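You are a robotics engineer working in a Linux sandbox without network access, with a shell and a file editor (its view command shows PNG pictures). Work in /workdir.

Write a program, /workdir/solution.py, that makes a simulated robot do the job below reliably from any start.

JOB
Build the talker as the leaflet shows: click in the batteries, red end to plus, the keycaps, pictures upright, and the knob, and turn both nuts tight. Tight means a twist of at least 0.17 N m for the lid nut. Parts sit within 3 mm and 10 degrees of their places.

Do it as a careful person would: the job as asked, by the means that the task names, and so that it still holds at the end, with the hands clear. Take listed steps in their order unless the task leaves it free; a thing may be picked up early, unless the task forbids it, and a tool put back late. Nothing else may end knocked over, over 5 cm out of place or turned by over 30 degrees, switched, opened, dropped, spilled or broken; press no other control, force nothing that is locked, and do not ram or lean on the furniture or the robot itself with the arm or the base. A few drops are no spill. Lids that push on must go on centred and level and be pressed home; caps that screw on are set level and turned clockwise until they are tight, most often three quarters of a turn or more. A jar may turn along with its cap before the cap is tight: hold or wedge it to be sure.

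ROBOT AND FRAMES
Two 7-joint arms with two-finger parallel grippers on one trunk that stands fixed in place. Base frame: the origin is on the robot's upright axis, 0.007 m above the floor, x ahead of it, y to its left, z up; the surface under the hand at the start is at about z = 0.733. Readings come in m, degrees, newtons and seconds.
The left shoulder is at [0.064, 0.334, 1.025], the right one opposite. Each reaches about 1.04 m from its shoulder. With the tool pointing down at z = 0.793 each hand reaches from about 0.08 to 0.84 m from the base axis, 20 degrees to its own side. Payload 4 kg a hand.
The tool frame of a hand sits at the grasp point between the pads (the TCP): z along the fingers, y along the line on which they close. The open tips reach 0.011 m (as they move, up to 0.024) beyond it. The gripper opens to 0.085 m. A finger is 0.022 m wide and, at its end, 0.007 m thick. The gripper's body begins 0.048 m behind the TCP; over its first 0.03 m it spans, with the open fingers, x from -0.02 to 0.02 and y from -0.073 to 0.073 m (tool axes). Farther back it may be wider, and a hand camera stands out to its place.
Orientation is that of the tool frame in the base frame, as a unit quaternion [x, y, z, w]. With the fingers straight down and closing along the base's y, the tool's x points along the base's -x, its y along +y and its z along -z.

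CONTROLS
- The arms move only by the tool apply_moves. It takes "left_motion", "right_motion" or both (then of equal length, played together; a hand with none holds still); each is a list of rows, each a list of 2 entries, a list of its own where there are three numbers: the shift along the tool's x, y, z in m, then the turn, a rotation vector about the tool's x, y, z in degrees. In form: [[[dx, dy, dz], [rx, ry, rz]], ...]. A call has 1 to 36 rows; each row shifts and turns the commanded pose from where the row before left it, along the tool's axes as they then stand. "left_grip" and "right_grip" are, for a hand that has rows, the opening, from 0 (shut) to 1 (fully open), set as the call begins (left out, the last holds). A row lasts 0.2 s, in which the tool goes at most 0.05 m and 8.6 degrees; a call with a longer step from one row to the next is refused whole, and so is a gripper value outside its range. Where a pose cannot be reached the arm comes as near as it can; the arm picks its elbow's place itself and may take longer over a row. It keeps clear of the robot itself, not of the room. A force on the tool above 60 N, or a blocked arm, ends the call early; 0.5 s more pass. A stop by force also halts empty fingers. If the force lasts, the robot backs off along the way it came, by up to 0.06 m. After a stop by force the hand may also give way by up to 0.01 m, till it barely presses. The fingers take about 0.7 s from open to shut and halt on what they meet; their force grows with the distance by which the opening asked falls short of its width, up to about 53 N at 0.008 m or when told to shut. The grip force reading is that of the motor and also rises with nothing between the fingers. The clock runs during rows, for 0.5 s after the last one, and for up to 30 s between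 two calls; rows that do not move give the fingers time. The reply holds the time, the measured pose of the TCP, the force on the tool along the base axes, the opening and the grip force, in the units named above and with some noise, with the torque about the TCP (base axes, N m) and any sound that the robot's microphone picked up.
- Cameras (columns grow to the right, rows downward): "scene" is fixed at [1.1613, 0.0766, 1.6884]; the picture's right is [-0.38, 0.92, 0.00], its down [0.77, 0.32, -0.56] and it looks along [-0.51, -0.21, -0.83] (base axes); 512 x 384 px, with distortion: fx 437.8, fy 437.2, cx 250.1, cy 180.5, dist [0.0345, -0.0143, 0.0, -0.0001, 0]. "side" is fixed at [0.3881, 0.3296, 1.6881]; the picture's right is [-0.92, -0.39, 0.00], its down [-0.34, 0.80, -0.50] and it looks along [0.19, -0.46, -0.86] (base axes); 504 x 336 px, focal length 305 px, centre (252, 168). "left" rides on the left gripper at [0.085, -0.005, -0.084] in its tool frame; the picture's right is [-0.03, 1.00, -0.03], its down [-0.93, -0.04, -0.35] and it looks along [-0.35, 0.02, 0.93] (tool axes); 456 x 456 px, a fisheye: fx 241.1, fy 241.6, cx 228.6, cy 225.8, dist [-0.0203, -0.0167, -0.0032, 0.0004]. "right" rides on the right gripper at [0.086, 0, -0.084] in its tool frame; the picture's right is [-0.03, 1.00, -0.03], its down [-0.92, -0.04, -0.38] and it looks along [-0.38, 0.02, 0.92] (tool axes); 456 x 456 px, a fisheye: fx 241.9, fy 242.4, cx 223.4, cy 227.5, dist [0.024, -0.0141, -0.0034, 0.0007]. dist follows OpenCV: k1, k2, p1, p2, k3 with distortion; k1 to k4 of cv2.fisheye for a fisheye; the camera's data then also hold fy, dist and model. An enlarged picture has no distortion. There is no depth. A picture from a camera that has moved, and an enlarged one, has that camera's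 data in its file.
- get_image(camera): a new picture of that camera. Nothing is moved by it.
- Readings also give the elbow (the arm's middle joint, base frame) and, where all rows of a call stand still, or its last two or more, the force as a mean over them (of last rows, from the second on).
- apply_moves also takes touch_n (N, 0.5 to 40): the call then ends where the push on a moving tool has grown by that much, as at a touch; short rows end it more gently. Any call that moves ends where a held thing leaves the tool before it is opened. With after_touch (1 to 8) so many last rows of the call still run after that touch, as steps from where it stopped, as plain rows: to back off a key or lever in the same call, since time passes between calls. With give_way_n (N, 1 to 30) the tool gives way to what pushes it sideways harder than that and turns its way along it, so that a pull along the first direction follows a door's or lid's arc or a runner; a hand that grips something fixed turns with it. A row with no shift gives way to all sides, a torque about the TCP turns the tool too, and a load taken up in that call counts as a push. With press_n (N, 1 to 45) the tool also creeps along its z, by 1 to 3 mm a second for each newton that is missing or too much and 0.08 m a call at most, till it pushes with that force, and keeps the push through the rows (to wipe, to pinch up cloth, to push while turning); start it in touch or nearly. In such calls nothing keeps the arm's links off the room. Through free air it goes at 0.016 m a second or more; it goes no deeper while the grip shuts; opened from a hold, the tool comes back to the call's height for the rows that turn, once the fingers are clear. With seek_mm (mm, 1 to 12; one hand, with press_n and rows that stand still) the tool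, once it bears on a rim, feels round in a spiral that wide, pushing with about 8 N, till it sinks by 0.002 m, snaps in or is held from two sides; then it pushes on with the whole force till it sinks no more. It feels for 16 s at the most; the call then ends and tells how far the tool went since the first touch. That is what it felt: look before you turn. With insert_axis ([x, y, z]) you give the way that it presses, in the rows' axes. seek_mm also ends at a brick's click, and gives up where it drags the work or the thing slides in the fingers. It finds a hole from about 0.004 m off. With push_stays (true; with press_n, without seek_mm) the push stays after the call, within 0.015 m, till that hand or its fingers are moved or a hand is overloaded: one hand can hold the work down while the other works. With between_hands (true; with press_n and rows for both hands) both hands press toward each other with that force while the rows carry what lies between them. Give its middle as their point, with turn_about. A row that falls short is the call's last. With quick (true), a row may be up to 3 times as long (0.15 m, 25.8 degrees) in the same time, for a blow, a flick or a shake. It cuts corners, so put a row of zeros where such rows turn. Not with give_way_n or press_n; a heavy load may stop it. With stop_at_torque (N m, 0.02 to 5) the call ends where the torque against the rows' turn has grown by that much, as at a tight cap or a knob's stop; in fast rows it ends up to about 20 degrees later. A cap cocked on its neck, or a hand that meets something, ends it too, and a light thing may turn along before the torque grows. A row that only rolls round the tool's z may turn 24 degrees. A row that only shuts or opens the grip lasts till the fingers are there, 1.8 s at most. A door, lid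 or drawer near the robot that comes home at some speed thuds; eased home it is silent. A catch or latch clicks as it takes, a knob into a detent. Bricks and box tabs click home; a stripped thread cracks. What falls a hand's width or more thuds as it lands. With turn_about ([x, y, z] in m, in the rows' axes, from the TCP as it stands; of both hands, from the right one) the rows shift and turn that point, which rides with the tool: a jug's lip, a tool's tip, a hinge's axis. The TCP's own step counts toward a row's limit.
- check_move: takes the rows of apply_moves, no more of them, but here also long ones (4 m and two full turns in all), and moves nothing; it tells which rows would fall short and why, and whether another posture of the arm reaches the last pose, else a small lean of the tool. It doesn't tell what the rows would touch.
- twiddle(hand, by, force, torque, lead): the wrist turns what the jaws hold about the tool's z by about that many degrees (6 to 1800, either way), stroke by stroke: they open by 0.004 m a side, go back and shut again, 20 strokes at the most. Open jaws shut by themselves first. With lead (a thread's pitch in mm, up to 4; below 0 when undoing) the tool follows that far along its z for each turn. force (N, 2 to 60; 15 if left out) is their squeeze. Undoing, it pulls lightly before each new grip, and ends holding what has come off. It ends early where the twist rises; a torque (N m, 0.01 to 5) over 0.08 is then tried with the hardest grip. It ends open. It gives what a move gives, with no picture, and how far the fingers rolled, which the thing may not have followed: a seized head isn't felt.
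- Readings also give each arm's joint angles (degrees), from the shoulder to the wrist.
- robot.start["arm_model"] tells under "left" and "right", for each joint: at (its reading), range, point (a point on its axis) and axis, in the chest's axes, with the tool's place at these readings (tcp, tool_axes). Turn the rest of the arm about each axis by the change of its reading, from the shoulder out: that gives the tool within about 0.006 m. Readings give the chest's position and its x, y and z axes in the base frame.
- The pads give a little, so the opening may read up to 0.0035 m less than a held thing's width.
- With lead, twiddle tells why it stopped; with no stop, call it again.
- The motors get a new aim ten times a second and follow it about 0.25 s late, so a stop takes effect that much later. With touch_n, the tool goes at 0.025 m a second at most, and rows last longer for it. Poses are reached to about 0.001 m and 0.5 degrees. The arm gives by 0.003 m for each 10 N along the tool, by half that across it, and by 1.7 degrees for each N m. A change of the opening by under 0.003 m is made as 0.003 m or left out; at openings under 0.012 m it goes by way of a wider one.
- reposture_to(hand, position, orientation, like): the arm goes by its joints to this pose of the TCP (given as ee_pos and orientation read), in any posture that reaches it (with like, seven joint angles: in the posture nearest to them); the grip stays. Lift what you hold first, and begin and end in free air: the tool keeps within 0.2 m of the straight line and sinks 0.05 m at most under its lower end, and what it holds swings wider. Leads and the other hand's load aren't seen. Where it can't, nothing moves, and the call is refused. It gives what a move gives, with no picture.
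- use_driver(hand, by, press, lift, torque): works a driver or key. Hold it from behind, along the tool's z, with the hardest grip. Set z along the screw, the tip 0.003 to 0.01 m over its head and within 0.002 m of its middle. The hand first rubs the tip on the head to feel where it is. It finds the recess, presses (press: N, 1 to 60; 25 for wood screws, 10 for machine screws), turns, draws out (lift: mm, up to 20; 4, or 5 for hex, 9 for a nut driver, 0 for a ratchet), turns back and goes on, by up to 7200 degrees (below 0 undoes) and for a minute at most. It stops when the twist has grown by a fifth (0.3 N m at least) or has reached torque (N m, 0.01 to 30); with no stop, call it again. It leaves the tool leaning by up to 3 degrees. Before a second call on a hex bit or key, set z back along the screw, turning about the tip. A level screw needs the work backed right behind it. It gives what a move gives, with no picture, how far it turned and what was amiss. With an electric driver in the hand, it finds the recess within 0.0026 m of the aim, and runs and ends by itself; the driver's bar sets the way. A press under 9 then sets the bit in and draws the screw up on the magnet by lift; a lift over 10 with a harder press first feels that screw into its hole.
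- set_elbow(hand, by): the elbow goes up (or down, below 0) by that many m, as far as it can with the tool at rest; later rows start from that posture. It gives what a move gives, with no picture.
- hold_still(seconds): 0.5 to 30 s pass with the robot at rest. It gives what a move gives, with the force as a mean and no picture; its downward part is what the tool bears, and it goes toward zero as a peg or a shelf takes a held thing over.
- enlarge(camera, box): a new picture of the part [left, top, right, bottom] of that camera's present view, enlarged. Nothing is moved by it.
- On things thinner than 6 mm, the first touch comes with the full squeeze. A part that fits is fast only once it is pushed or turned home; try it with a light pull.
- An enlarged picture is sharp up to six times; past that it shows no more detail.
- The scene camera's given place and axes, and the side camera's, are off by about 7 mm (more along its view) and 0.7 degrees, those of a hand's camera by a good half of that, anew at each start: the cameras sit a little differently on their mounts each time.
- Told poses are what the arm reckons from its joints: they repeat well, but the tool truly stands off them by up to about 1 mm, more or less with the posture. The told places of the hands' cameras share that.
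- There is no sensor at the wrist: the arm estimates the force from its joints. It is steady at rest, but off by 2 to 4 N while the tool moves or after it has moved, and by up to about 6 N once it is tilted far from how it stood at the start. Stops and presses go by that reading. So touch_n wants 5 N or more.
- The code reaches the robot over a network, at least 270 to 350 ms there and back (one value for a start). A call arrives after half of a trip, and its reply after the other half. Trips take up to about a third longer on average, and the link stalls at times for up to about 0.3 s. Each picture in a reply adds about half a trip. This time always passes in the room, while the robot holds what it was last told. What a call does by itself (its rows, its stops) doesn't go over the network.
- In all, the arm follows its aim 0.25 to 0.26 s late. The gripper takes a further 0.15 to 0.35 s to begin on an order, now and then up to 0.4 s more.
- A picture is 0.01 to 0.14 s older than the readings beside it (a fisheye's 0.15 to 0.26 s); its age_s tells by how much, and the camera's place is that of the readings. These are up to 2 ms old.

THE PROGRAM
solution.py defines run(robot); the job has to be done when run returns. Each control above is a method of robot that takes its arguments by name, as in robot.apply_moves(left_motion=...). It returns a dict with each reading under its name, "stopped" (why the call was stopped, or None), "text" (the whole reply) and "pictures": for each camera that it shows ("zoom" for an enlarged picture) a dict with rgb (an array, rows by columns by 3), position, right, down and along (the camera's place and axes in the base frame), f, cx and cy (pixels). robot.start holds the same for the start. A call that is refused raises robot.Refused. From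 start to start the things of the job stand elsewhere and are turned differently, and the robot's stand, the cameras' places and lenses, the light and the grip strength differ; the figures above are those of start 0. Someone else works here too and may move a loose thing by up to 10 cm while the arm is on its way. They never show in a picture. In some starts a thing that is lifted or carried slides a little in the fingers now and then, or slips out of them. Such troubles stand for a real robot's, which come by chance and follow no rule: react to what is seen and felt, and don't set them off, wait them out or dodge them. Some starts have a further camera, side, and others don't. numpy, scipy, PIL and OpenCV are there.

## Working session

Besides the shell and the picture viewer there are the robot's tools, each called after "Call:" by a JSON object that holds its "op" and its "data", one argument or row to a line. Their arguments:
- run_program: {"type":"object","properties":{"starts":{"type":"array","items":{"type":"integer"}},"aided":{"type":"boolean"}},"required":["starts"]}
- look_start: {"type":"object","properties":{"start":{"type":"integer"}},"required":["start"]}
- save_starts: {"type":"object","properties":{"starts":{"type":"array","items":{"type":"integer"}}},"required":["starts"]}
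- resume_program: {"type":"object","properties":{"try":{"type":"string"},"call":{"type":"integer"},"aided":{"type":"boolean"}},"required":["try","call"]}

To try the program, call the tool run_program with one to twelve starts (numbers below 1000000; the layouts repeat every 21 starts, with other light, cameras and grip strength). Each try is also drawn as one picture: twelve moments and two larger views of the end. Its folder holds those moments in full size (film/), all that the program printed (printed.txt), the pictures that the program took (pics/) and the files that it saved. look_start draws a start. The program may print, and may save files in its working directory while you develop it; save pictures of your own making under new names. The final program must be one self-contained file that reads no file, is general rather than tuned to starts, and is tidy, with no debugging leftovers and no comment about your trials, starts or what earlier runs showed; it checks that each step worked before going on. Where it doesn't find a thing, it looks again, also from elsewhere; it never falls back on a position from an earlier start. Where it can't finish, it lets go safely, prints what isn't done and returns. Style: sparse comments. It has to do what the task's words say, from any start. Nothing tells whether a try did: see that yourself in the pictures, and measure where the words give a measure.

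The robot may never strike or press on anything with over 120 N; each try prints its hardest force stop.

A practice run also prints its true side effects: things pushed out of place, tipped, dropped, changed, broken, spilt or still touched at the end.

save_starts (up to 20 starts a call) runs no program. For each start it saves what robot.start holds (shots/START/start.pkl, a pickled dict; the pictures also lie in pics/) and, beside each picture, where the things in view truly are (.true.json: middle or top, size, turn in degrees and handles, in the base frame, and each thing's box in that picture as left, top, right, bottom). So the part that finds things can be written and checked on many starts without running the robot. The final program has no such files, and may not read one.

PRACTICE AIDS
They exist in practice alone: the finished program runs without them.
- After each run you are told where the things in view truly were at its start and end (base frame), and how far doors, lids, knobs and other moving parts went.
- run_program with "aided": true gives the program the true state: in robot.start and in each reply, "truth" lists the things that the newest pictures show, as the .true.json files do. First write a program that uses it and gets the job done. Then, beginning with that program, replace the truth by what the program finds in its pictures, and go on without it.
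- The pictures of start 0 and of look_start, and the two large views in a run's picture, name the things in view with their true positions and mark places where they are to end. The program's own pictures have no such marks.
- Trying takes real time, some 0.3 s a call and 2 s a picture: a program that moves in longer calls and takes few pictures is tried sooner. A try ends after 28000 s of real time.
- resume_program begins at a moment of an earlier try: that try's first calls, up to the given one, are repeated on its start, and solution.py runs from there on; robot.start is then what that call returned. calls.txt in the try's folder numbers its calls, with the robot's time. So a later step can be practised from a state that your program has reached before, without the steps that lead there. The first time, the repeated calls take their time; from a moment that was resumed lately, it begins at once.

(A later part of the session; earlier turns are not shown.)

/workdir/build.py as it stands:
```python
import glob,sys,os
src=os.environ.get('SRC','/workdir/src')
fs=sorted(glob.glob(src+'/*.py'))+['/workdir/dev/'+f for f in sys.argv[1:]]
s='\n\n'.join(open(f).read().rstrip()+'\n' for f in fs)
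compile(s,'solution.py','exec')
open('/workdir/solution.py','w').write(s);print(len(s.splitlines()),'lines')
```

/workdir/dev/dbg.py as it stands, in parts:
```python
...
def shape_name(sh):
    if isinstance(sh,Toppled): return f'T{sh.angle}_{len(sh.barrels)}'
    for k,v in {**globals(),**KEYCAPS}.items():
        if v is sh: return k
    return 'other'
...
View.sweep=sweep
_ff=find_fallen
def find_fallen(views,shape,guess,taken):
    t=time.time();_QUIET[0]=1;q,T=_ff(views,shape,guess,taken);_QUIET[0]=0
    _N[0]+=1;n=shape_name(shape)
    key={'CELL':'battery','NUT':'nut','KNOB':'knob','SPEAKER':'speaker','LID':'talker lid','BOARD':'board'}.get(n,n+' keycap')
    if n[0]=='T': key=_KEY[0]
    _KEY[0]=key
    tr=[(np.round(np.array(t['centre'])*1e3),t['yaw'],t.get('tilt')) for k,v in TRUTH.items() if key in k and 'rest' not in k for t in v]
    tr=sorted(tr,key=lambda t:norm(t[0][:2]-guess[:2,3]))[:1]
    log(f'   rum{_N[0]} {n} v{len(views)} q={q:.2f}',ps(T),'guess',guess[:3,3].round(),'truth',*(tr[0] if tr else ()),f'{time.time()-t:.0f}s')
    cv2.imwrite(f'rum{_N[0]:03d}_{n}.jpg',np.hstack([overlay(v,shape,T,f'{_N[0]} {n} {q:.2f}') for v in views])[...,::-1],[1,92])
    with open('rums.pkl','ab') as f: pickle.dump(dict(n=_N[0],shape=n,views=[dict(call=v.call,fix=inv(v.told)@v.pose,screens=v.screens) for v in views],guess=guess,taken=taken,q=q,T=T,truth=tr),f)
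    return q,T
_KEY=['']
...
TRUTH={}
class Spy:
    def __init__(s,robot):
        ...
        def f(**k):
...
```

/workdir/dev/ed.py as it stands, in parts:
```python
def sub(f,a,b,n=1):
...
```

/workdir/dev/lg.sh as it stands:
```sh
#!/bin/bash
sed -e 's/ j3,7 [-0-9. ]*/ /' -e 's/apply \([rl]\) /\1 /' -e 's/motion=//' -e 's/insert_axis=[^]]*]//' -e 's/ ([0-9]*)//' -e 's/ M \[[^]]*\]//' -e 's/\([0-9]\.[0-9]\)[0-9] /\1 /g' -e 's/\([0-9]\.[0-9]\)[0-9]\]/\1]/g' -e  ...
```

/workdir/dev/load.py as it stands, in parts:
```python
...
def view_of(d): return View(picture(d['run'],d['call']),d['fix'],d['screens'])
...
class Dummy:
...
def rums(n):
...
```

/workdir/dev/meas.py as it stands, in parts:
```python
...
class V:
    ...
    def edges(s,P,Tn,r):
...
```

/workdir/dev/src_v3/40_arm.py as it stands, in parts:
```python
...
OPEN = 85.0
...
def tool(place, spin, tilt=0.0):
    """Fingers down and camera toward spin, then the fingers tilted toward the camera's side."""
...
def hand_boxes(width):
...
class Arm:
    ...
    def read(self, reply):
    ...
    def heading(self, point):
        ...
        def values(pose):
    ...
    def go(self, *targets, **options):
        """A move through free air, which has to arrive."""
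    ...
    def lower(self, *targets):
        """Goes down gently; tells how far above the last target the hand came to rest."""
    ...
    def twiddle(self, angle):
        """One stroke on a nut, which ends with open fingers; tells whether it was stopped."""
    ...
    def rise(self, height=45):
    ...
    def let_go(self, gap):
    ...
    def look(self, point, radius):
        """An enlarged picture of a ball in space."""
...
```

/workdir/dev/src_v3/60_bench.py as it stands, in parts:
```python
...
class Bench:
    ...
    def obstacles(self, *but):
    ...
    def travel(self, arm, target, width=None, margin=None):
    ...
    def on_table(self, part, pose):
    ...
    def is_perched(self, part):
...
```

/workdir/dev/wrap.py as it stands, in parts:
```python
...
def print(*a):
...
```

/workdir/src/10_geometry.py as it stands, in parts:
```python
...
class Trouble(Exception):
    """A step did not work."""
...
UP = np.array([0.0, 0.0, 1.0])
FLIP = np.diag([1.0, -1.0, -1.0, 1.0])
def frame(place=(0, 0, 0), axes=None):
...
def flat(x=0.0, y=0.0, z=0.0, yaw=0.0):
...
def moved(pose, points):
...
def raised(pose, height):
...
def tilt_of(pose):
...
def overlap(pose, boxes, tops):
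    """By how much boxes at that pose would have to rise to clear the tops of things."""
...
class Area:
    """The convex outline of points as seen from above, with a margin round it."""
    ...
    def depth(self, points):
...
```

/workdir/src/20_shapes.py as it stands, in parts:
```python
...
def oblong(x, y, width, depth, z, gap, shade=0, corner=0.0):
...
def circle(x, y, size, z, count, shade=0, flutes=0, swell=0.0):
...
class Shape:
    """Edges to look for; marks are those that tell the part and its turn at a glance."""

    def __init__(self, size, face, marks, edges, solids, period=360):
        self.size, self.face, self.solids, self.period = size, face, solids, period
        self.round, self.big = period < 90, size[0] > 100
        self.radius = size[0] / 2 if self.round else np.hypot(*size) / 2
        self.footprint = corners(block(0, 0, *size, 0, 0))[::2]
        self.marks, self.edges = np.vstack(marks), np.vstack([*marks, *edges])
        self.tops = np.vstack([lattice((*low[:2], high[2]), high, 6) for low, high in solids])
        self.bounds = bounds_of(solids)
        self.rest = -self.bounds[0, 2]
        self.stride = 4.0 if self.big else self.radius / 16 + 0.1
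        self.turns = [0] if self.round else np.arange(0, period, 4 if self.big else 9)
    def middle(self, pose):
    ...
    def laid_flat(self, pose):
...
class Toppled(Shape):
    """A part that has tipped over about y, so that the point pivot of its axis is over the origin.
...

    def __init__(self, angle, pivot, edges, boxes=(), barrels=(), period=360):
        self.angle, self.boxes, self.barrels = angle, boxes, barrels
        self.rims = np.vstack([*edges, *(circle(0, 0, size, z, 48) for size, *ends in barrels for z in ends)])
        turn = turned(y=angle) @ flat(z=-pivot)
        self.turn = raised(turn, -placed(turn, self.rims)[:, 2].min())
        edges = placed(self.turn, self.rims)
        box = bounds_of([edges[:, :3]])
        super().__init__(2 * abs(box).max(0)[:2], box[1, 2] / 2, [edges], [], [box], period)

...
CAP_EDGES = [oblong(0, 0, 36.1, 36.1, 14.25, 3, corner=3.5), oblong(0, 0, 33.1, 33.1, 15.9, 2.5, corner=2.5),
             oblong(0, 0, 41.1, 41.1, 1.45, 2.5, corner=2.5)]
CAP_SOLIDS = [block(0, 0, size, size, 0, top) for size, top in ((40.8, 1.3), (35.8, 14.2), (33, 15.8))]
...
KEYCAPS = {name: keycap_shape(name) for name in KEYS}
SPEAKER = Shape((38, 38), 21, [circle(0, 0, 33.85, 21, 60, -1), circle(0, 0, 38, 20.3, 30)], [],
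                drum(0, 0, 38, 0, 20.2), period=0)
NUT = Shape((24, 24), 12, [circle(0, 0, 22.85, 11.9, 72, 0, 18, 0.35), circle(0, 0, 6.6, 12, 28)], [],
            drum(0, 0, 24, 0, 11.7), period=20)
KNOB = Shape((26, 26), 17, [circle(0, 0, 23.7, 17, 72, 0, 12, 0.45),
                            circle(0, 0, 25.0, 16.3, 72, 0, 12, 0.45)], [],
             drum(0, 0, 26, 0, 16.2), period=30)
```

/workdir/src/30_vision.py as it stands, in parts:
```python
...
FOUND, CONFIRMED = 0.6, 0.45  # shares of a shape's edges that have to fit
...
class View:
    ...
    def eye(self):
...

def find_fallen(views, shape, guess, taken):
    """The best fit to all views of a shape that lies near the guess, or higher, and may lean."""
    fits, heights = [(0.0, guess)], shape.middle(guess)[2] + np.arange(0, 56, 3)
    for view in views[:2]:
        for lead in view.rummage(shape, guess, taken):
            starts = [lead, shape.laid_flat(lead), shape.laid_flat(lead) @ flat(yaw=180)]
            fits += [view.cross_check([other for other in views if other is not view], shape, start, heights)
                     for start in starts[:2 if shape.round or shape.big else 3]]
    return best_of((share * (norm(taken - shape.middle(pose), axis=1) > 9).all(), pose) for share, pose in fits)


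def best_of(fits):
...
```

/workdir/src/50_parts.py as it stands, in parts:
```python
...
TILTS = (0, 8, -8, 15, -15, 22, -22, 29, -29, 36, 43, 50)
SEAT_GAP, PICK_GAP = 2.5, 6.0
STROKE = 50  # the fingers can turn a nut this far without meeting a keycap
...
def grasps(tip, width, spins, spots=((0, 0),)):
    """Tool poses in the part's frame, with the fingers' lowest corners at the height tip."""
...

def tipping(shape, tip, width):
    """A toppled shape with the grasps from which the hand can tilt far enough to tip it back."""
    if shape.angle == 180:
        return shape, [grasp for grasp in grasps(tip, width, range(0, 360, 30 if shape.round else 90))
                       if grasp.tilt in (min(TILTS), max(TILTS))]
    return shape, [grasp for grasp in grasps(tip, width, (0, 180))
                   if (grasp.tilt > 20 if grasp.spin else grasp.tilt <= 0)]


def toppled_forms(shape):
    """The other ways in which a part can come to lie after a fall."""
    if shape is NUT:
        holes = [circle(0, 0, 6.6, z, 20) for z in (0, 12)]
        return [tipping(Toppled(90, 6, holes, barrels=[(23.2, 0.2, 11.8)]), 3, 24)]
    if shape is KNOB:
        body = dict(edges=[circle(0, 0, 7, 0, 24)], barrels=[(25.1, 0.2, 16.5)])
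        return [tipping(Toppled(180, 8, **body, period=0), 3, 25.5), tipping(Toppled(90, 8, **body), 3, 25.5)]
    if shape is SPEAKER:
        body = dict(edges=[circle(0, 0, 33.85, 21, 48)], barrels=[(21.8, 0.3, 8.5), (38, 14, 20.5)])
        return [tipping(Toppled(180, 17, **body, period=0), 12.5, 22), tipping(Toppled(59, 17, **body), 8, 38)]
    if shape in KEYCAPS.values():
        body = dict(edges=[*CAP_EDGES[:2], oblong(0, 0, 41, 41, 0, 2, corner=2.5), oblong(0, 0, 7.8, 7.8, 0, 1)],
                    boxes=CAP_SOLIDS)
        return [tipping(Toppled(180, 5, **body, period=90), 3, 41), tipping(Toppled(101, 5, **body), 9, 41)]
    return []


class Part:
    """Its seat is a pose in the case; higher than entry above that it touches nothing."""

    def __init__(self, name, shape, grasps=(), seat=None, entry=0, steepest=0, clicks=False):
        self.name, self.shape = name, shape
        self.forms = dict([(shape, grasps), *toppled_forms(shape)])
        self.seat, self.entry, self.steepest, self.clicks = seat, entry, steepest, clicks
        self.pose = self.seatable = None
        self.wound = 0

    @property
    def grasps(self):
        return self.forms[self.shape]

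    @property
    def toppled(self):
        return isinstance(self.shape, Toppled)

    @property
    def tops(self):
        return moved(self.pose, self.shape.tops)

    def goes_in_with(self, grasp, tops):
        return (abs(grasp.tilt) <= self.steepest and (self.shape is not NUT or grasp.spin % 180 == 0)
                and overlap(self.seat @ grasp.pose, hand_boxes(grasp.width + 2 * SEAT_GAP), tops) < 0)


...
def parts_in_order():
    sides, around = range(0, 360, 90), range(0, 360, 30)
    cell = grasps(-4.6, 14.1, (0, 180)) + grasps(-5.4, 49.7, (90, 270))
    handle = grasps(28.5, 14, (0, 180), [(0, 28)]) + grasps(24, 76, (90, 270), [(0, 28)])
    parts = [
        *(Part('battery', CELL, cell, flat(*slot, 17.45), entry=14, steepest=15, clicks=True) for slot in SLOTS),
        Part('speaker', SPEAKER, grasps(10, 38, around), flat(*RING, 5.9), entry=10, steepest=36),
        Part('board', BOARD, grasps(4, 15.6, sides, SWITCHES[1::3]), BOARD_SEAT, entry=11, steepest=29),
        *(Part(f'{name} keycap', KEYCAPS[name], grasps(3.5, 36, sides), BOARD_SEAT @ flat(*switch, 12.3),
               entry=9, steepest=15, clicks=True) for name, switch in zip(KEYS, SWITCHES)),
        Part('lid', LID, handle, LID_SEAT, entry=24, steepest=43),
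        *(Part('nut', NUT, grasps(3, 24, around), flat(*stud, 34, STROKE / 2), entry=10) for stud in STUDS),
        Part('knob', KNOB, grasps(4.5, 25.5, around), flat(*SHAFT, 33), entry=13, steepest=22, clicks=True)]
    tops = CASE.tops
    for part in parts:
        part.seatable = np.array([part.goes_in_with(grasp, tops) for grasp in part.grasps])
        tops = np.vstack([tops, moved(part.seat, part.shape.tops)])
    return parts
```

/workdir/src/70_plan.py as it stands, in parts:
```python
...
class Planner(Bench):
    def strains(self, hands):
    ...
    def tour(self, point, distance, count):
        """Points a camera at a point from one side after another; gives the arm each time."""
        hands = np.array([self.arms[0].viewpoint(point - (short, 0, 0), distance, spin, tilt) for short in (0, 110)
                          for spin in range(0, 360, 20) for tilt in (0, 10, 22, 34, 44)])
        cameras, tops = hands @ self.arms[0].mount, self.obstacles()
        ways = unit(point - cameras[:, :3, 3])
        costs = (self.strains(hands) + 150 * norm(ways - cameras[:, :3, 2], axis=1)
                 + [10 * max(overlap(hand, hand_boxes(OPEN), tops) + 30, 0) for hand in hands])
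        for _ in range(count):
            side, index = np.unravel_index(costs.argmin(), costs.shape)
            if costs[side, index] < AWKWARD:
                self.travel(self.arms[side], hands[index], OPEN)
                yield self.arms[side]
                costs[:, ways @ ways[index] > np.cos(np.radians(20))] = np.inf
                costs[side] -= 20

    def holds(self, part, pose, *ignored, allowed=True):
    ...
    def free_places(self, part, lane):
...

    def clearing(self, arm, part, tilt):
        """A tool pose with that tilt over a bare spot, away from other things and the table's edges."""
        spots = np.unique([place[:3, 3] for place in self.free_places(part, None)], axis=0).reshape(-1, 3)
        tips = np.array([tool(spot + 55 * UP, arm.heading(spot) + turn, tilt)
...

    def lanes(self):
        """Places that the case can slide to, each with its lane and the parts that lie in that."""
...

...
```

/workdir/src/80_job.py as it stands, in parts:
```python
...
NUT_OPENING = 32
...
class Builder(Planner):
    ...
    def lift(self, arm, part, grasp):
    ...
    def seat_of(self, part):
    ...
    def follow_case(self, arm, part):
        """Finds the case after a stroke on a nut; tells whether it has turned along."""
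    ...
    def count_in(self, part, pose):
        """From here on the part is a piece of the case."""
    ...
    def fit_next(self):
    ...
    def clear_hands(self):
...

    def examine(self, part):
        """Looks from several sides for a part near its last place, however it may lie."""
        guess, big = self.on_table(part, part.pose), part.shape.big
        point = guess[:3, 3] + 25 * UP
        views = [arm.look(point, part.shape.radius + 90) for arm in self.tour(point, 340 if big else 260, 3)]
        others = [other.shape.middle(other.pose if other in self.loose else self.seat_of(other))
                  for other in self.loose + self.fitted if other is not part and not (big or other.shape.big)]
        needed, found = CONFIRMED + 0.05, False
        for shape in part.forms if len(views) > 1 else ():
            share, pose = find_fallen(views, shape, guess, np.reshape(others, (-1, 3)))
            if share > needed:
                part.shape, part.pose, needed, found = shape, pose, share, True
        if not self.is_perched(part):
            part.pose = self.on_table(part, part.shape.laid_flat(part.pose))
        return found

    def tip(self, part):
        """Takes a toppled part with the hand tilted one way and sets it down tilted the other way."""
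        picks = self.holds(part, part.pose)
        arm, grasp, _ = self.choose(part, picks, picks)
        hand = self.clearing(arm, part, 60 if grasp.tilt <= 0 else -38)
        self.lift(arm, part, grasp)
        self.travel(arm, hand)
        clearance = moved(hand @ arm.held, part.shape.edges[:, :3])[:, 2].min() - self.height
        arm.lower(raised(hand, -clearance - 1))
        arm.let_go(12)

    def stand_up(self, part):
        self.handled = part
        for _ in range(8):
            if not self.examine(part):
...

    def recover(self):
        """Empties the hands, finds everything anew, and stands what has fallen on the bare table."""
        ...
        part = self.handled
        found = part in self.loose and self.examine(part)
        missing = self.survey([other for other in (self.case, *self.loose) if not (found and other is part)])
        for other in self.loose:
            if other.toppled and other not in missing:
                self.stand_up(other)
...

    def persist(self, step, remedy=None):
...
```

```bash
cd /workdir && grep -E "rum|PRINT" runs/047_start12/log.txt | grep -v "no room" | sed 's/  */ /g' | awk 'NR<=14 || NR>36' | cut -c1-170; echo; grep -E "rum" runs/047_start4/log.txt | sed 's/  */ /g' | awk '(NR<=9) || (NR>33 && NR<40) || NR>74' | cut -c1-170; dev/lg.sh 047 12 | tail -62
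```

```text
 rum10 SPEAKER v3 q=0.28 [619.19 -402.06 743.09 yaw 87.41 tilt 40.31] guess [ 700. -370. 739.] truth [ 701. -260. 753.] 179.0 54 3s
 rum11 T180_2 v3 q=0.35 [757.22 -464.33 741.84 yaw 82.82 tilt 3.90] guess [ 700. -370. 739.] truth [ 701. -260. 753.] 179.0 54 5s
 rum12 T59_2 v3 q=0.48 [592.07 -411.02 731.51 yaw -172.32 tilt 2.26] guess [ 700. -370. 739.] truth [ 701. -260. 753.] 179.0 54 45s
PRINT speaker toppled False 0 [([0.701, -0.26, 0.753], 179.0, 54)]
 rum13 SPEAKER v3 q=0.31 [623.31 -404.29 744.97 yaw 91.66 tilt 40.46] guess [ 700. -370. 739.] truth [ 701. -260. 753.] 179.0 54 3s
 rum14 T180_2 v3 q=0.35 [758.31 -464.56 741.29 yaw 96.83 tilt 0.11] guess [ 700. -370. 739.] truth [ 701. -260. 753.] 179.0 54 5s
 rum15 T59_2 v3 q=0.47 [592.57 -415.32 731.40 yaw -164.24 tilt 14.10] guess [ 700. -370. 739.] truth [ 701. -260. 753.] 179.0 54 48s
PRINT TROUBLE the speaker has toppled over [([0.701, -0.26, 0.753], 179.0, 54)]
 rum16 more v3 q=0.79 [511.39 316.85 739.18 yaw 84.08 tilt 0.89] guess [511. 317. 739.] truth [511. 317. 747.] 84.0 0 38s
 rum17 T180_0 v3 q=0.52 [515.16 314.16 739.79 yaw 86.98 tilt 14.47] guess [511. 317. 739.] truth [511. 317. 747.] 84.0 0 15s
 rum18 T101_0 v3 q=0.49 [613.16 366.75 738.36 yaw -173.82 tilt 24.47] guess [511. 317. 739.] truth [511. 317. 747.] 84.0 0 16s
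 rum19 more v3 q=0.82 [511.31 316.91 739.04 yaw 84.06 tilt 0.33] guess [511. 317. 739.] truth [511. 317. 747.] 84.0 0 40s
 rum20 T180_0 v3 q=0.53 [515.74 318.92 739.82 yaw 81.70 tilt 14.07] guess [511. 317. 739.] truth [511. 317. 747.] 84.0 0 16s
 rum21 T101_0 v3 q=0.52 [616.27 285.93 738.04 yaw -177.94 tilt 1.26] guess [511. 317. 739.] truth [511. 317. 747.] 84.0 0 16s
 rum44 KNOB v3 q=0.38 [837.06 -198.78 749.84 yaw -87.52 tilt 14.42] guess [ 853. -202. 739.] truth [ 844. -199. 752.] -94.0 90 6s
 rum45 T180_1 v3 q=0.44 [835.08 -197.78 749.70 yaw -92.91 tilt 41.33] guess [ 853. -202. 739.] truth [ 844. -199. 752.] -94.0 90 5s
 rum46 T90_1 v3 q=0.70 [843.34 -198.84 739.02 yaw 176.70 tilt 3.36] guess [ 853. -202. 739.] truth [ 844. -199. 752.] -94.0 90 18s
PRINT knob toppled True 90 [([0.844, -0.199, 0.752], -94.0, 90)]
PRINT TROUBLE the right hand did not arrive: None [([0.844, -0.199, 0.752], -94.0, 90)]
 rum48 NUT v3 q=0.31 [783.91 -299.63 746.24 yaw 44.39 tilt 24.82] guess [ 785. -310. 739.] truth [ 782. -304. 751.] 32.0 90 5s
 rum49 T90_1 v3 q=0.63 [782.78 -302.36 738.44 yaw -58.19 tilt 5.67] guess [ 785. -310. 739.] truth [ 782. -304. 751.] 32.0 90 17s
PRINT nut toppled True 90 [([0.782, -0.304, 0.751], 32.0, 90), ([0.758, -0.476, 0.745], -84.0, 0)]
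 rum50 NUT v3 q=0.32 [785.27 -303.07 740.52 yaw -52.32 tilt 12.65] guess [ 782. -303. 739.] truth [ 782. -304. 751.] 32.0 90 5s
 rum51 T90_1 v3 q=0.67 [783.64 -301.72 738.33 yaw -57.82 tilt 12.18] guess [ 782. -303. 739.] truth [ 782. -304. 751.] 32.0 90 16s
 rum52 NUT v3 q=0.73 [696.18 -308.91 738.54 yaw -80.45 tilt 3.84] guess [ 702. -307. 739.] truth [ 697. -309. 745.] -41.0 180 5s
 rum53 T90_1 v3 q=0.75 [608.46 -382.26 770.42 yaw -171.98 tilt 37.37] guess [ 702. -307. 739.] truth [ 697. -309. 745.] -41.0 180 16s
PRINT TROUBLE the fingers missed the nut [([0.697, -0.309, 0.745], -41.0, 180), ([0.758, -0.476, 0.745], -84.0, 0)]
PRINT The talker is built.

 rum10 SPEAKER v3 q=0.91 [612.84 213.61 745.65 yaw 62.01 tilt 1.21] guess [603. 193. 745.] truth [613. 214. 756.] 128.0 0 3s
 rum11 T180_2 v3 q=0.43 [613.73 213.87 757.23 yaw 58.67 tilt 7.46] guess [603. 193. 745.] truth [613. 214. 756.] 128.0 0 5s
 rum12 T59_2 v3 q=0.82 [599.86 221.49 753.33 yaw 149.75 tilt 59.89] guess [603. 193. 745.] truth [613. 214. 756.] 128.0 0 46s
 rum13 SPEAKER v3 q=0.91 [612.68 213.51 745.25 yaw 53.68 tilt 1.80] guess [613. 213. 745.] truth [613. 214. 756.] 128.0 0 3s
 rum14 T180_2 v3 q=0.43 [613.63 213.49 756.65 yaw 77.13 tilt 5.38] guess [613. 213. 745.] truth [613. 214. 756.] 128.0 0 5s
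 rum15 T59_2 v3 q=0.81 [604.44 200.48 752.86 yaw -119.33 tilt 58.87] guess [613. 213. 745.] truth [613. 214. 756.] 128.0 0 48s
 rum16 more v3 q=0.80 [707.44 -260.90 743.81 yaw -177.11 tilt 0.65] guess [ 708. -260. 745.] truth [ 707. -260. 754.] -177.0 0 38s
 rum17 T180_0 v3 q=0.56 [706.67 -256.82 737.19 yaw -178.78 tilt 19.94] guess [ 708. -260. 745.] truth [ 707. -260. 754.] -177.0 0 15s
 rum18 T101_0 v3 q=0.62 [607.29 -265.62 751.66 yaw -163.00 tilt 49.70] guess [ 708. -260. 745.] truth [ 707. -260. 754.] -177.0 0 16s
 rum43 KNOB v3 q=0.73 [553.77 292.18 746.35 yaw 79.12 tilt 5.32] guess [555. 291. 745.] truth [554. 292. 754.] -71.0 0 6s
 rum44 T180_1 v3 q=0.61 [554.52 291.22 746.10 yaw 78.29 tilt 0.99] guess [555. 291. 745.] truth [554. 292. 754.] -71.0 0 4s
 rum45 T90_1 v3 q=0.42 [559.38 289.53 745.07 yaw 5.94 tilt 21.22] guess [555. 291. 745.] truth [554. 292. 754.] -71.0 0 16s
 rum46 KNOB v3 q=0.75 [553.22 292.44 745.79 yaw 78.68 tilt 6.44] guess [555. 291. 745.] truth [554. 292. 754.] -71.0 0 5s
 rum47 T180_1 v3 q=0.59 [554.27 291.27 745.73 yaw 82.12 tilt 1.18] guess [555. 291. 745.] truth [554. 292. 754.] -71.0 0 4s
 rum48 T90_1 v3 q=0.38 [559.12 290.43 744.39 yaw 6.78 tilt 20.55] guess [555. 291. 745.] truth [554. 292. 754.] -71.0 0 15s
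 rum85 NUT v3 q=0.73 [621.59 59.78 745.56 yaw -74.33 tilt 2.25] guess [621. 60. 745.] truth [621. 61. 752.] 5.0 0 5s
 rum86 T90_1 v3 q=0.47 [625.02 62.65 745.95 yaw -15.08 tilt 41.63] guess [621. 60. 745.] truth [621. 61. 752.] 5.0 0 17s
 rum87 NUT v3 q=0.74 [621.68 59.61 745.83 yaw -74.34 tilt 2.45] guess [621. 60. 745.] truth [621. 61. 752.] 5.0 0 5s
 rum88 T90_1 v3 q=0.46 [560.45 -22.80 744.24 yaw 179.95 tilt 25.96] guess [621. 60. 745.] truth [621. 61. 752.] 5.0 0 18s
962 1516.2 r 19 grip=0.441 [777.7 -204.6 828.9 y-2.7 t0.4] F [-0.9 -0.2 -1.1] w 38.1 0.0 {'right hand out of reach approached as far as the arm can': 'row 16 (row 16: joint 4 at its end (1 is at the shoulder); short by 0
PRINT TROUBLE the right hand did not arrive: None [([0.844 -0.199 0.752] -94.0 90)]
## clear_hands call 962
963 1517.7 r 1 grip=0.507 [777.8 -204.7 828.9 y-2.8 t0.4] F [-0.8 -0.3 -1.2] w 42.8 0.1 
964 1519.3 r 3 [776.6 -204.4 851.5 y-2.7 t1.0] F [-1.6 0.9 -0.7] w 42.8 0.1 {'right hand out of reach approached as far as the arm can': 'row 2 (row 2: joint 4 at its end (1 is at the shoulder); short by 0.023 m and 0.0 
## take right nut spin330 tilt-29 w24 call 964
965 1525.6 r 22 grip=0.424 [716.9 -232.7 812.5 y152.6 t28.7] F [-2.6 -0.5 0.2] w 36.0 0.1 
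 fit47 NUT q=0.9 [724.4 -236.3 737.3 y-177.0 t0.0] d [-1.7 1.1 -1.4 -0. -0. 0.1]
967 1529.0 r touch_n=8 2 [718.5 -234.0 767.7 y152.8 t28.7] F [-3.3 -1.1 0.3] w 36.0 0.0 
968 1530.7 r 1 grip=0.0 [718.7 -234.1 767.9 y152.6 t28.7] F [-3.2 -1.4 0.6] w 23.5 60.8 
969 1531.8 r 1 [718.4 -234.4 788.4 y152.6 t28.7] F [-1.5 -1.4 -0.8] w 23.5 60.3 
970 1538.8 r 30 [770.3 -285.0 804.1 y-57.6 t61.8] F [-3.6 -2.6 0.5] w 23.5 60.9 
971 1542.0 r touch_n=8 2 [770.2 -284.6 759.8 y-57.6 t62.3] F [-3.6 -3.3 1.4] w 23.5 60.6 {STOP2} 
972 1543.5 r 1 grip=0.559 [770.2 -284.6 759.7 y-57.6 t62.3] F [-3.6 -3.3 0.5] w 47.3 0.0 
973 1544.9 r 3 [769.7 -285.2 804.6 y-57.5 t62.1] F [-4.0 -3.5 0.8] w 47.3 0.0 
## examine nut call 973
974 1549.5 r 17 [340.4 -270.7 961.0 y-0.1 t0.3] F [0.0 0.2 -0.1] w 47.3 0.1 
975 1552.6 repos r [340.2 -270.0 959.6 y-0.2 t0.2] F [0.3 0.0 1.2] w 47.3 0.1 
976 1558.1 l 23 grip=1.0 [732.2 -255.1 894.2 y-40.0 t43.8] F [-1.2 -3.9 -0.1] w 85.3 0.1 
978 1564.0 l 22 [339.6 270.2 959.9 y0.0 t0.1] F [1.4 -2.2 -1.5] w 85.3 0.0 
979 1568.8 r 16 grip=1.0 [767.5 -293.7 915.4 y-19.6 t22.2] F [-1.9 -1.2 0.0] w 85.3 0.1 
981 1574.2 r 20 grip=1.0 [651.2 -281.0 912.5 y120.1 t0.2] F [-1.3 0.5 -0.3] w 85.3 0.1 
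 rum48 NUT v3 q=0.3 [783.9 -299.6 746.2 y44.3 t24.8] guess [ 785. -310. 739.] truth [ 782. -304. 751.] 32.0 90 5s
 rum49 T90_1 v3 q=0.6 [782.7 -302.3 738.4 y-58.1 t5.6] guess [ 785. -310. 739.] truth [ 782. -304. 751.] 32.0 90 17s
PRINT nut toppled True 90 [([0.782 -0.304 0.751] 32.0 90) ([0.758 -0.476 0.745] -84.0 0)]
## examine nut call 982
983 1601.7 r 17 [339.6 -269.5 959.7 y-0.1 t0.4] F [-0.2 0.6 -0.8] w 85.3 0.1 
984 1607.3 l 23 grip=1.0 [728.7 -248.6 894.9 y-39.8 t43.9] F [-0.2 -3.5 -1.5] w 85.3 0.1 
986 1613.3 l 22 [340.6 271.2 960.3 y0.0 t0.3] F [2.0 -3.3 0.0] w 85.3 0.1 
987 1617.4 r 16 grip=1.0 [764.2 -287.9 913.6 y-19.8 t21.9] F [-2.6 -0.3 0.3] w 85.3 0.2 
989 1622.9 r 20 grip=1.0 [647.3 -273.9 911.1 y120.1 t0.1] F [-0.6 0.8 -0.6] w 85.3 0.1 
 rum50 NUT v3 q=0.3 [785.2 -303.0 740.5 y-52.3 t12.6] guess [ 782. -303. 739.] truth [ 782. -304. 751.] 32.0 90 5s
 rum51 T90_1 v3 q=0.6 [783.6 -301.7 738.3 y-57.8 t12.1] guess [ 782. -303. 739.] truth [ 782. -304. 751.] 32.0 90 16s
## tip nut call 990
## take right nut spin0 tilt0 w24 call 990
991 1650.6 r 25 grip=0.424 [782.0 -302.1 811.0 y-57.7 t0.0] F [-0.2 2.0 0.7] w 36.4 0.0 
992 1653.3 r touch_n=8 2 [781.5 -302.9 766.9 y-57.7 t0.0] F [-0.8 0.1 0.3] w 36.4 0.1 
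993 1655.0 r 1 grip=0.0 [781.6 -302.9 767.0 y-57.7 t0.0] F [-0.8 0.2 0.3] w 23.5 60.6 
994 1656.2 r 1 [781.7 -301.9 787.2 y-57.7 t0.1] F [-0.8 1.5 -0.1] w 23.5 60.4 
995 1659.3 r 11 [699.1 -282.1 804.3 y-87.8 t60.1] F [-3.2 -2.7 1.3] w 23.5 61.1 
996 1661.6 r touch_n=8 1 [700.4 -282.6 781.5 y-87.8 t60.0] F [-2.8 -3.1 0.6] w 23.5 60.6 {STOP1} 
997 1663.1 r 1 grip=0.559 [699.6 -282.0 781.6 y-87.8 t60.0] F [-3.2 -2.5 0.7] w 47.9 0.1 
998 1664.6 r 3 [699.9 -282.3 827.0 y-87.8 t60.0] F [-2.0 -1.3 0.4] w 47.9 0.1 
## examine nut call 998
999 1669.3 r 15 grip=1.0 [712.4 -299.6 915.1 y0.1 t9.8] F [0.4 0.4 0.1] w 84.7 0.0 
1001 1673.0 r 11 grip=1.0 [713.7 -272.1 910.8 y59.7 t0.3] F [-1.2 -0.4 -0.6] w 84.7 0.0 
1003 1678.0 r 18 grip=1.0 [726.1 -335.4 910.6 y-60.0 t0.1] F [-0.9 0.3 0.2] w 84.7 0.1 
 rum52 NUT v3 q=0.7 [696.1 -308.9 738.5 y-80.4 t3.8] guess [ 702. -307. 739.] truth [ 697. -309. 745.] -41.0 180 5s
 rum53 T90_1 v3 q=0.7 [608.4 -382.2 770.4 y-171.9 t37.3] guess [ 702. -307. 739.] truth [ 697. -309. 745.] -41.0 180 16s
## tip nut call 1004
## take right nut spin180 tilt22 w24 call 1004
1005 1701.8 r 11 grip=0.424 [622.3 -382.6 841.5 y6.6 t15.4] F [0.0 2.2 -0.8] w 36.4 0.0 
1006 1704.5 r touch_n=8 2 [621.7 -382.0 796.4 y6.6 t15.5] F [1.1 1.0 1.4] w 36.4 0.0 
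1007 1706.1 r 1 grip=0.0 [621.8 -382.0 796.7 y6.6 t15.5] F [1.1 1.0 1.5] w 0.0 45.0 
PRINT TROUBLE the fingers missed the nut [([0.697 -0.309 0.745] -41.0 180) ([0.758 -0.476 0.745] -84.0 0)]
## clear_hands call 1007
1008 1707.6 r 1 grip=0.059 [621.8 -382.0 796.7 y6.6 t15.5] F [1.2 0.9 1.5] w 6.1 0.1 
1009 1709.1 r 3 [622.2 -382.1 842.0 y6.6 t15.5] F [0.0 0.5 1.0] w 6.1 0.0 
PRINT The talker is built.
1010 1712.4 r 12 [339.8 -270.8 960.6 y0.0 t0.0] F [-0.1 0.8 0.3] w 6.1 0.1 
1011 1715.0 repos r [340.3 -270.3 960.1 y0.1 t0.0] F [-0.4 0.5 0.3] w 6.1 0.0 
1012 1716.5 l 3 [340.9 270.8 960.3 y0.0 t0.3] F [1.2 -3.2 -1.3] w 85.3 0.1 
```

```bash
cd /workdir/dev && ls; grep -l state_ *.py; grep -E "^## (take|tip)" ../runs/047_*/log.txt | head -20; cat > /tmp/t.py <<'E'
import sys;sys.path.insert(0,'/workdir/dev')
from load import *
B=Builder(Dummy());B.airspace=Area(np.array([[0,-900,0],[0,900,0],[900,900,0],[900,-900,0]]))
a=B.arms[0]
for tilt in(-40,-29,60):
  for x in (500,600,700):
    sp=np.array([x,-300,800.])
    H=np.array([tool(sp,a.heading(sp)+t,tilt) for t in range(-150,151,30)])
    print(tilt,x,B.strains(H)[0].round())
E
python3 /tmp/t.py
```

```text
cal.py
cal2.py
case0.pkl
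case1.pkl
case2.pkl
dbg.py
drop.py
ed.py
fix.pkl
fix0.py
gs.py
hs.py
icons.pkl
lg.sh
load.py
m1.py
m2.py
m3.py
m4.py
m5.py
m6.py
m7.py
maps.py
maps2.py
meas.py
mkresume.py
nuts.py
p1.py
pr.py
rs.py
skip.py
sm.sh
src_v0
src_v1
src_v2
src_v3
t1.py
t10.py
t11.py
t12.py
t13.py
t14.py
t15.py
t2.py
t3.py
t3b.py
t4.py
t5.py
t6.py
t7.py
t8.py
t9.py
topple.py
wrap.py
x1.py
x10.py
x11.py
x12.py
x13.py
x14.py
x2.py
x3.py
x4.py
x5.py
x6.py
x7.py
x8.py
x9.py
mkresume.py
t11.py
t12.py
t13.py
wrap.py
../runs/047_start12/log.txt:## take right speaker spin0 tilt-29 w38 call 53
../runs/047_start12/log.txt:## take left knob spin90 tilt-29 w25.5 call 943
../runs/047_start12/log.txt:## tip knob call 960
../runs/047_start12/log.txt:## take right knob spin0 tilt0 w25.5 call 960
../runs/047_start12/log.txt:## take right nut spin330 tilt-29 w24 call 964
../runs/047_start12/log.txt:## tip nut call 990
../runs/047_start12/log.txt:## take right nut spin0 tilt0 w24 call 990
../runs/047_start12/log.txt:## tip nut call 1004
../runs/047_start12/log.txt:## take right nut spin180 tilt22 w24 call 1004
../runs/047_start4/log.txt:## take left speaker spin180 tilt-29 w38 call 53
../runs/047_start4/log.txt:## take left nut spin330 tilt0 w24 call 805
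-40 500 [ inf 273. 162.  65.   2.   0.   2.  65. 162. 273.  inf]
-40 600 [ inf 174.  56.   5.  inf  inf  inf   5.  56. 174.  inf]
-40 700 [inf 68.  7. inf inf inf inf inf  7. 68. inf]
-29 500 [ inf 138.  60.   4.   2.   0.   2.   4.  60. 138.  inf]
-29 600 [112.  44.   7.   5.   3.   0.   3.   5.   7.  44. 112.]
-29 700 [14. 10.  8. inf inf inf inf inf  8. 10. 14.]
60 500 [ inf 274. 419.  inf  inf  inf  inf  inf 419. 274.  inf]
60 600 [ inf  inf 274.  inf  inf  inf  inf  inf 274.  inf  inf]
60 700 [inf inf 97. inf inf inf inf inf 97. inf inf]
```

```bash
cd /workdir/dev && cat > /tmp/e2.py <<'E'
import sys;sys.path.insert(0,'/workdir/dev')
from ed import sub
def cut(f,a,b,new):
    s=open(f).read();i=s.index(a);j=s.index(b,i);open(f,'w').write(s[:i]+new+s[j:])
cut('/workdir/src/80_job.py','    def examine(self, part):','    def stand_up(','''    def examine(self, part):
        """Looks from several sides for a part near its last place, however it may lie."""
        guess, big, tops = self.on_table(part, part.pose), part.shape.big, self.obstacles(part)
        point = guess[:3, 3] + 25 * UP
        views = [arm.look(point, part.shape.radius + 90) for arm in self.tour(point, 340 if big else 260, 3)]
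        taken = [other.shape.middle(other.pose if other in self.loose else self.seat_of(other))
                 for other in self.loose + self.fitted if other is not part and not (big or other.shape.big)]
        fits = [(CONFIRMED + 0.05, None, None)]
        for shape in part.forms if len(views) > 1 else ():
            for share, pose in fits_of_fallen(views, shape, guess, np.reshape(taken, (-1, 3))):
                below = tops[norm(tops[:, :2] - pose[:2, 3], axis=1) < shape.radius + 3, 2]
                hovers = pose[2, 3] - shape.rest > below.max(initial=self.height) + 5
                fits.append((share - shape.doubt - 0.15 * hovers - tilt_of(pose) / 400, shape, pose))
        _, shape, pose = best_of(fits)
        if shape:
            part.shape, part.pose = shape, pose
            if not self.is_perched(part):
                part.pose = self.on_table(part, shape.laid_flat(pose))
        return bool(shape)

    def tip(self, part):
        """Takes a toppled part with the hand tilted one way and sets it down tilted the other way."""
        arm, grasp, hand = self.righting(part)
        self.lift(arm, part, grasp)
        self.travel(arm, hand)
        clearance = moved(hand @ arm.held, part.shape.edges[:, :3])[:, 2].min() - self.height
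        arm.lower(raised(hand, -clearance - 1))
        arm.let_go(12)

''')
sub('80','''        found = part in self.loose and self.examine(part)
''','''        found = part in self.loose and self.examine(part)
        if part in self.loose and not found:
            part.shape = next(part.forms_to_seek)
''')
cut('/workdir/src/70_plan.py','    def clearing(','    def lanes(','''    def righting(self, part):
        """The arm, the grasp and the tool pose over a bare spot that tip a toppled part back the most."""
        spots = np.unique([place[:3, 3] + 55 * UP for place in self.free_places(part, None)], axis=0).reshape(-1, 3)
        tops = self.obstacles(part)
        room = np.minimum(KDTree(tops[:, :2]).query(spots[:, :2])[0], self.ground.depth(spots) + 20)
        crowding = norm(spots - part.pose[:3, 3], axis=1) / 10 - 3 * room.clip(max=80)
        crowding += self.strains(np.array([tool(spot, 0) for spot in spots]).reshape(-1, 4, 4)).min(0)
        leans = [tool((0, 0, 0), spin, tilt) for spin in range(0, 360, 30) for tilt in (-40, -30, 40, 50, 60)]
        hands = np.array([frame(spot) @ leans @ flat(z=-20) for spot in spots]).reshape(-1, 4, 4)
        axes = np.array([(inv(grasp.pose) @ part.shape.turn)[:3, 2] for grasp in part.grasps])
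        tilts = np.degrees(np.arccos((axes @ hands[:, 2, :3].T).clip(-1, 0.97)))
        costs = self.holds(part, part.pose)[..., None] + 8 * tilts
        totals = costs.min(1) + self.strains(hands) + crowding.repeat(len(leans))
        for choice in np.argsort(totals, axis=None)[:np.count_nonzero(totals < np.inf)]:
            side, index = np.unravel_index(choice, totals.shape)
            if overlap(hands[index], hand_boxes(OPEN), tops) < -50:
                return self.arms[side], part.grasps[costs[side, :, index].argmin()], hands[index]
        raise Trouble(f'there is no way to stand the {part.name} up')

''')
cut('/workdir/src/50_parts.py','def tipping(','class Part:','''def toppled_forms(shape):
    """The other ways in which a part can come to lie after a fall, each with its grasps."""
    if shape is NUT:
        holes = [circle(0, 0, 6.6, z, 20) for z in (0, 12)]
        return {Toppled(90, 6, holes, barrels=[(23.2, 0.2, 11.8)]): grasps(3, 24, ENDS)}
    if shape is KNOB:
        barrels = [(25.1, 0.2, 16.5)]
        return {Toppled(180, 8, [circle(0, 0, 7, 0, 24, 1)], barrels=barrels): grasps(3, 25.5, AROUND),
                Toppled(90, 8, [circle(0, 0, 7, 0, 36)], barrels=barrels): grasps(3, 25.5, ENDS)}
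    if shape is SPEAKER:
        body = dict(edges=[circle(0, 0, 33.85, 21, 48)], barrels=[(21.8, 0.3, 8.5), (38, 14, 20.5)])
        return {Toppled(180, 17, **body): grasps(12.5, 22, AROUND), Toppled(54, 17, **body): grasps(8, 38, ENDS)}
    if shape in KEYCAPS.values():
        underside = [oblong(0, 0, 41, 41, 0, 2, corner=2.5), oblong(0, 0, 7.8, 7.8, 0, 1)]
        body = dict(edges=CAP_EDGES[:2] + underside, boxes=CAP_SOLIDS)
        return {Toppled(180, 5, **body): grasps(3, 41, SIDES), Toppled(101, 5, **body): grasps(9, 41, ENDS)}
    return {}


''')
sub('50',"        self.forms = dict([(shape, grasps), *toppled_forms(shape)])\n","        self.forms = {shape: grasps, **toppled_forms(shape)}\n        self.forms_to_seek = itertools.cycle(self.forms)\n")
sub('50',"SEAT_GAP, PICK_GAP","ENDS, SIDES, AROUND = range(0, 360, 180), range(0, 360, 90), range(0, 360, 30)\nSEAT_GAP, PICK_GAP")
sub('50',"    sides, around = range(0, 360, 90), range(0, 360, 30)\n","")
sub('50',", around)",", AROUND)",0);sub('50',", sides",", SIDES",0)
sub('20',"    def __init__(self, angle, pivot, edges, boxes=(), barrels=(), period=360):\n        self.angle, self.boxes, self.barrels = angle, boxes, barrels\n",
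"    def __init__(self, angle, pivot, edges, boxes=(), barrels=()):\n        self.boxes, self.barrels = boxes, barrels\n        self.doubt, period = (-0.05, 0 if barrels else 90) if angle == 180 else (0.06, 360)\n")
sub('20','''and its turn at a glance."""

''','''and its turn at a glance."""

    doubt = 0.0  # how much more readily than usual it fits other things

''')
sub('30','''def find_fallen(views, shape, guess, taken):
    """The best fit to all views of a shape that lies near the guess, or higher, and may lean."""
    fits, heights = [(0.0, guess)],''','''def fits_of_fallen(views, shape, guess, taken):
    """Fits to all views of a shape that lies near the guess, or higher, and may lean."""
    fits, heights = [],''')
sub('30',"    return best_of((share * (norm(taken - shape.middle(pose), axis=1) > 9).all(), pose) for share, pose in fits)",
"    return [(share, pose) for share, pose in fits if (norm(taken - shape.middle(pose), axis=1) > 9).all()]")
sub('70','''                costs[:, ways @ ways[index] > np.cos(np.radians(20))] = np.inf
''','''                costs += 700 * (0.6 - norm(ways - ways[index], axis=1)).clip(0)
''')
D='/workdir/dev/dbg.py'
sub(D,"return f'T{sh.angle}_{len(sh.barrels)}'","return f'T{tilt_of(sh.turn):.0f}_{len(sh.barrels)}'")
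sub(D,"find_fallen","fits_of_fallen",0)
sub(D,"q,T=_ff(views,shape,guess,taken);","F=_ff(views,shape,guess,taken);q,T=max(F+[(0,guess)],key=lambda f:f[0]-tilt_of(f[1])/400);")
sub(D,"truth=tr),f)\n    return q,T","truth=tr),f)\n    return F")
E
python3 /tmp/e2.py
cat > topple.py <<'E'
# ---- dev only: topples parts on purpose
def _build(self):
    self.persist(self.calibrate);self.persist(self.take_stock)
    for part in [self.loose[i] for i in WHICH]:
        try:
            up=part.shape;self.handled=part
            def first():
                sh=part.shape;old=getattr(sh,'turn',np.eye(4));sh.turn=old@FLIP
                try: arm,grasp,hand=self.righting(part)
                finally: sh.turn=old
                self.lift(arm,part,grasp);self.travel(arm,hand)
                if sh is up and (up is SPEAKER or up in KEYCAPS.values()): arm.lower(raised(hand,-10))
                else: arm.lower(raised(hand,-50))
                arm.let_go(12)
            for k in range(3):
                try: first()
                except Trouble as t: print(t);self.clear_hands()
                ok=self.examine(part);ang=tilt_of(part.shape.turn) if part.toppled else 0
                print(part.name,'toppled',ok,round(ang),tr(part))
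                if ang>170 or not ok or (up is NUT and k): break
            for k in range(4):
                try: self.recover();break
                except Trouble as t: print('TROUBLE',t,tr(part))
            print(part.name,'stood up',tr(part))
        except Trouble as t:
            print('TROUBLE',t,tr(part));self.clear_hands()
    Builder.tighten=_tg;Builder.inspect=lambda s,a,p:s.count_in(p,p.seat)
    self.loose.remove(part);self.loose.insert(0,part);self.fit_next()
def _tg(self,arm,part,grasp):
    arm.load=None
    for k in range(14):
        st=arm.twiddle(STROKE);self.follow_case(arm,part)
        if k in(0,7,13) or st: print('nut',k,st,tr(part))
        arm.go(raised(self.seat_of(part) @ grasp.pose, -1.5), width=NUT_OPENING, rest=0)
    arm.rise()
def tr(part): return [(t['centre'],t.get('tilt')) for k,v in TRUTH.items() if part.name in k for t in v]
Builder.build=_build;MAXTR=40;WHICH=(2,4,-1,-2)
E
cd /workdir && python3 build.py dbg.py wrap.py topple.py; cat > /tmp/t.py <<'E'
import sys;sys.path.insert(0,'/workdir/dev')
from load import *
R=rums('45/4');knob=parts_in_order()[-1]
for d in R.values(): print(d['n'],d['shape'],d['call'],round(d['q'],2),end=' | ')
g=[d for d in R.values() if d['n']>=39 and d['shape']=='KNOB'][:2]
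for s in knob.forms: print(best_of(fits_of_fallen([view_of(d) for d in g],s,g[0]['guess'],g[0]['taken']))[0])
E
python3 /tmp/t.py
```

```text
1869 lines
10 SPEAKER 35 0.97 | 11 T180_2 35 0.61 | 12 T59_2 35 0.89 | 13 SPEAKER 36 0.99 | 14 T180_2 36 0.57 | 15 T59_2 36 0.97 | 16 SPEAKER 37 0.96 | 17 T180_2 37 0.63 | 18 T59_2 37 0.83 | 19 SPEAKER 38 0.98 | 20 T180_2 38 0.6 | 21 T59_2 38 0.97 | 24 KNOB 41 0.44 | 25 T180_1 41 0.63 | 26 T90_1 41 0.86 | 27 KNOB 42 0.44 | 28 T180_1 42 0.56 | 29 T90_1 42 0.79 | 30 KNOB 43 0.58 | 31 T180_1 43 0.61 | 32 T90_1 43 0.82 | 33 KNOB 44 0.4 | 34 T180_1 44 0.69 | 35 T90_1 44 0.8 | 36 KNOB 45 0.46 | 37 T180_1 45 0.65 | 38 T90_1 45 0.74 | 39 KNOB 46 0.75 | 40 T180_1 46 0.78 | 41 T90_1 46 0.77 | 42 KNOB 47 0.78 | 43 T180_1 47 0.8 | 44 T90_1 47 0.82 | 46 NUT 49 0.42 | 47 T90_1 49 0.93 | 48 NUT 50 0.44 | 49 T90_1 50 0.94 | 0.7147519759388293
0.7319997913248119
0.6166589322777042
```

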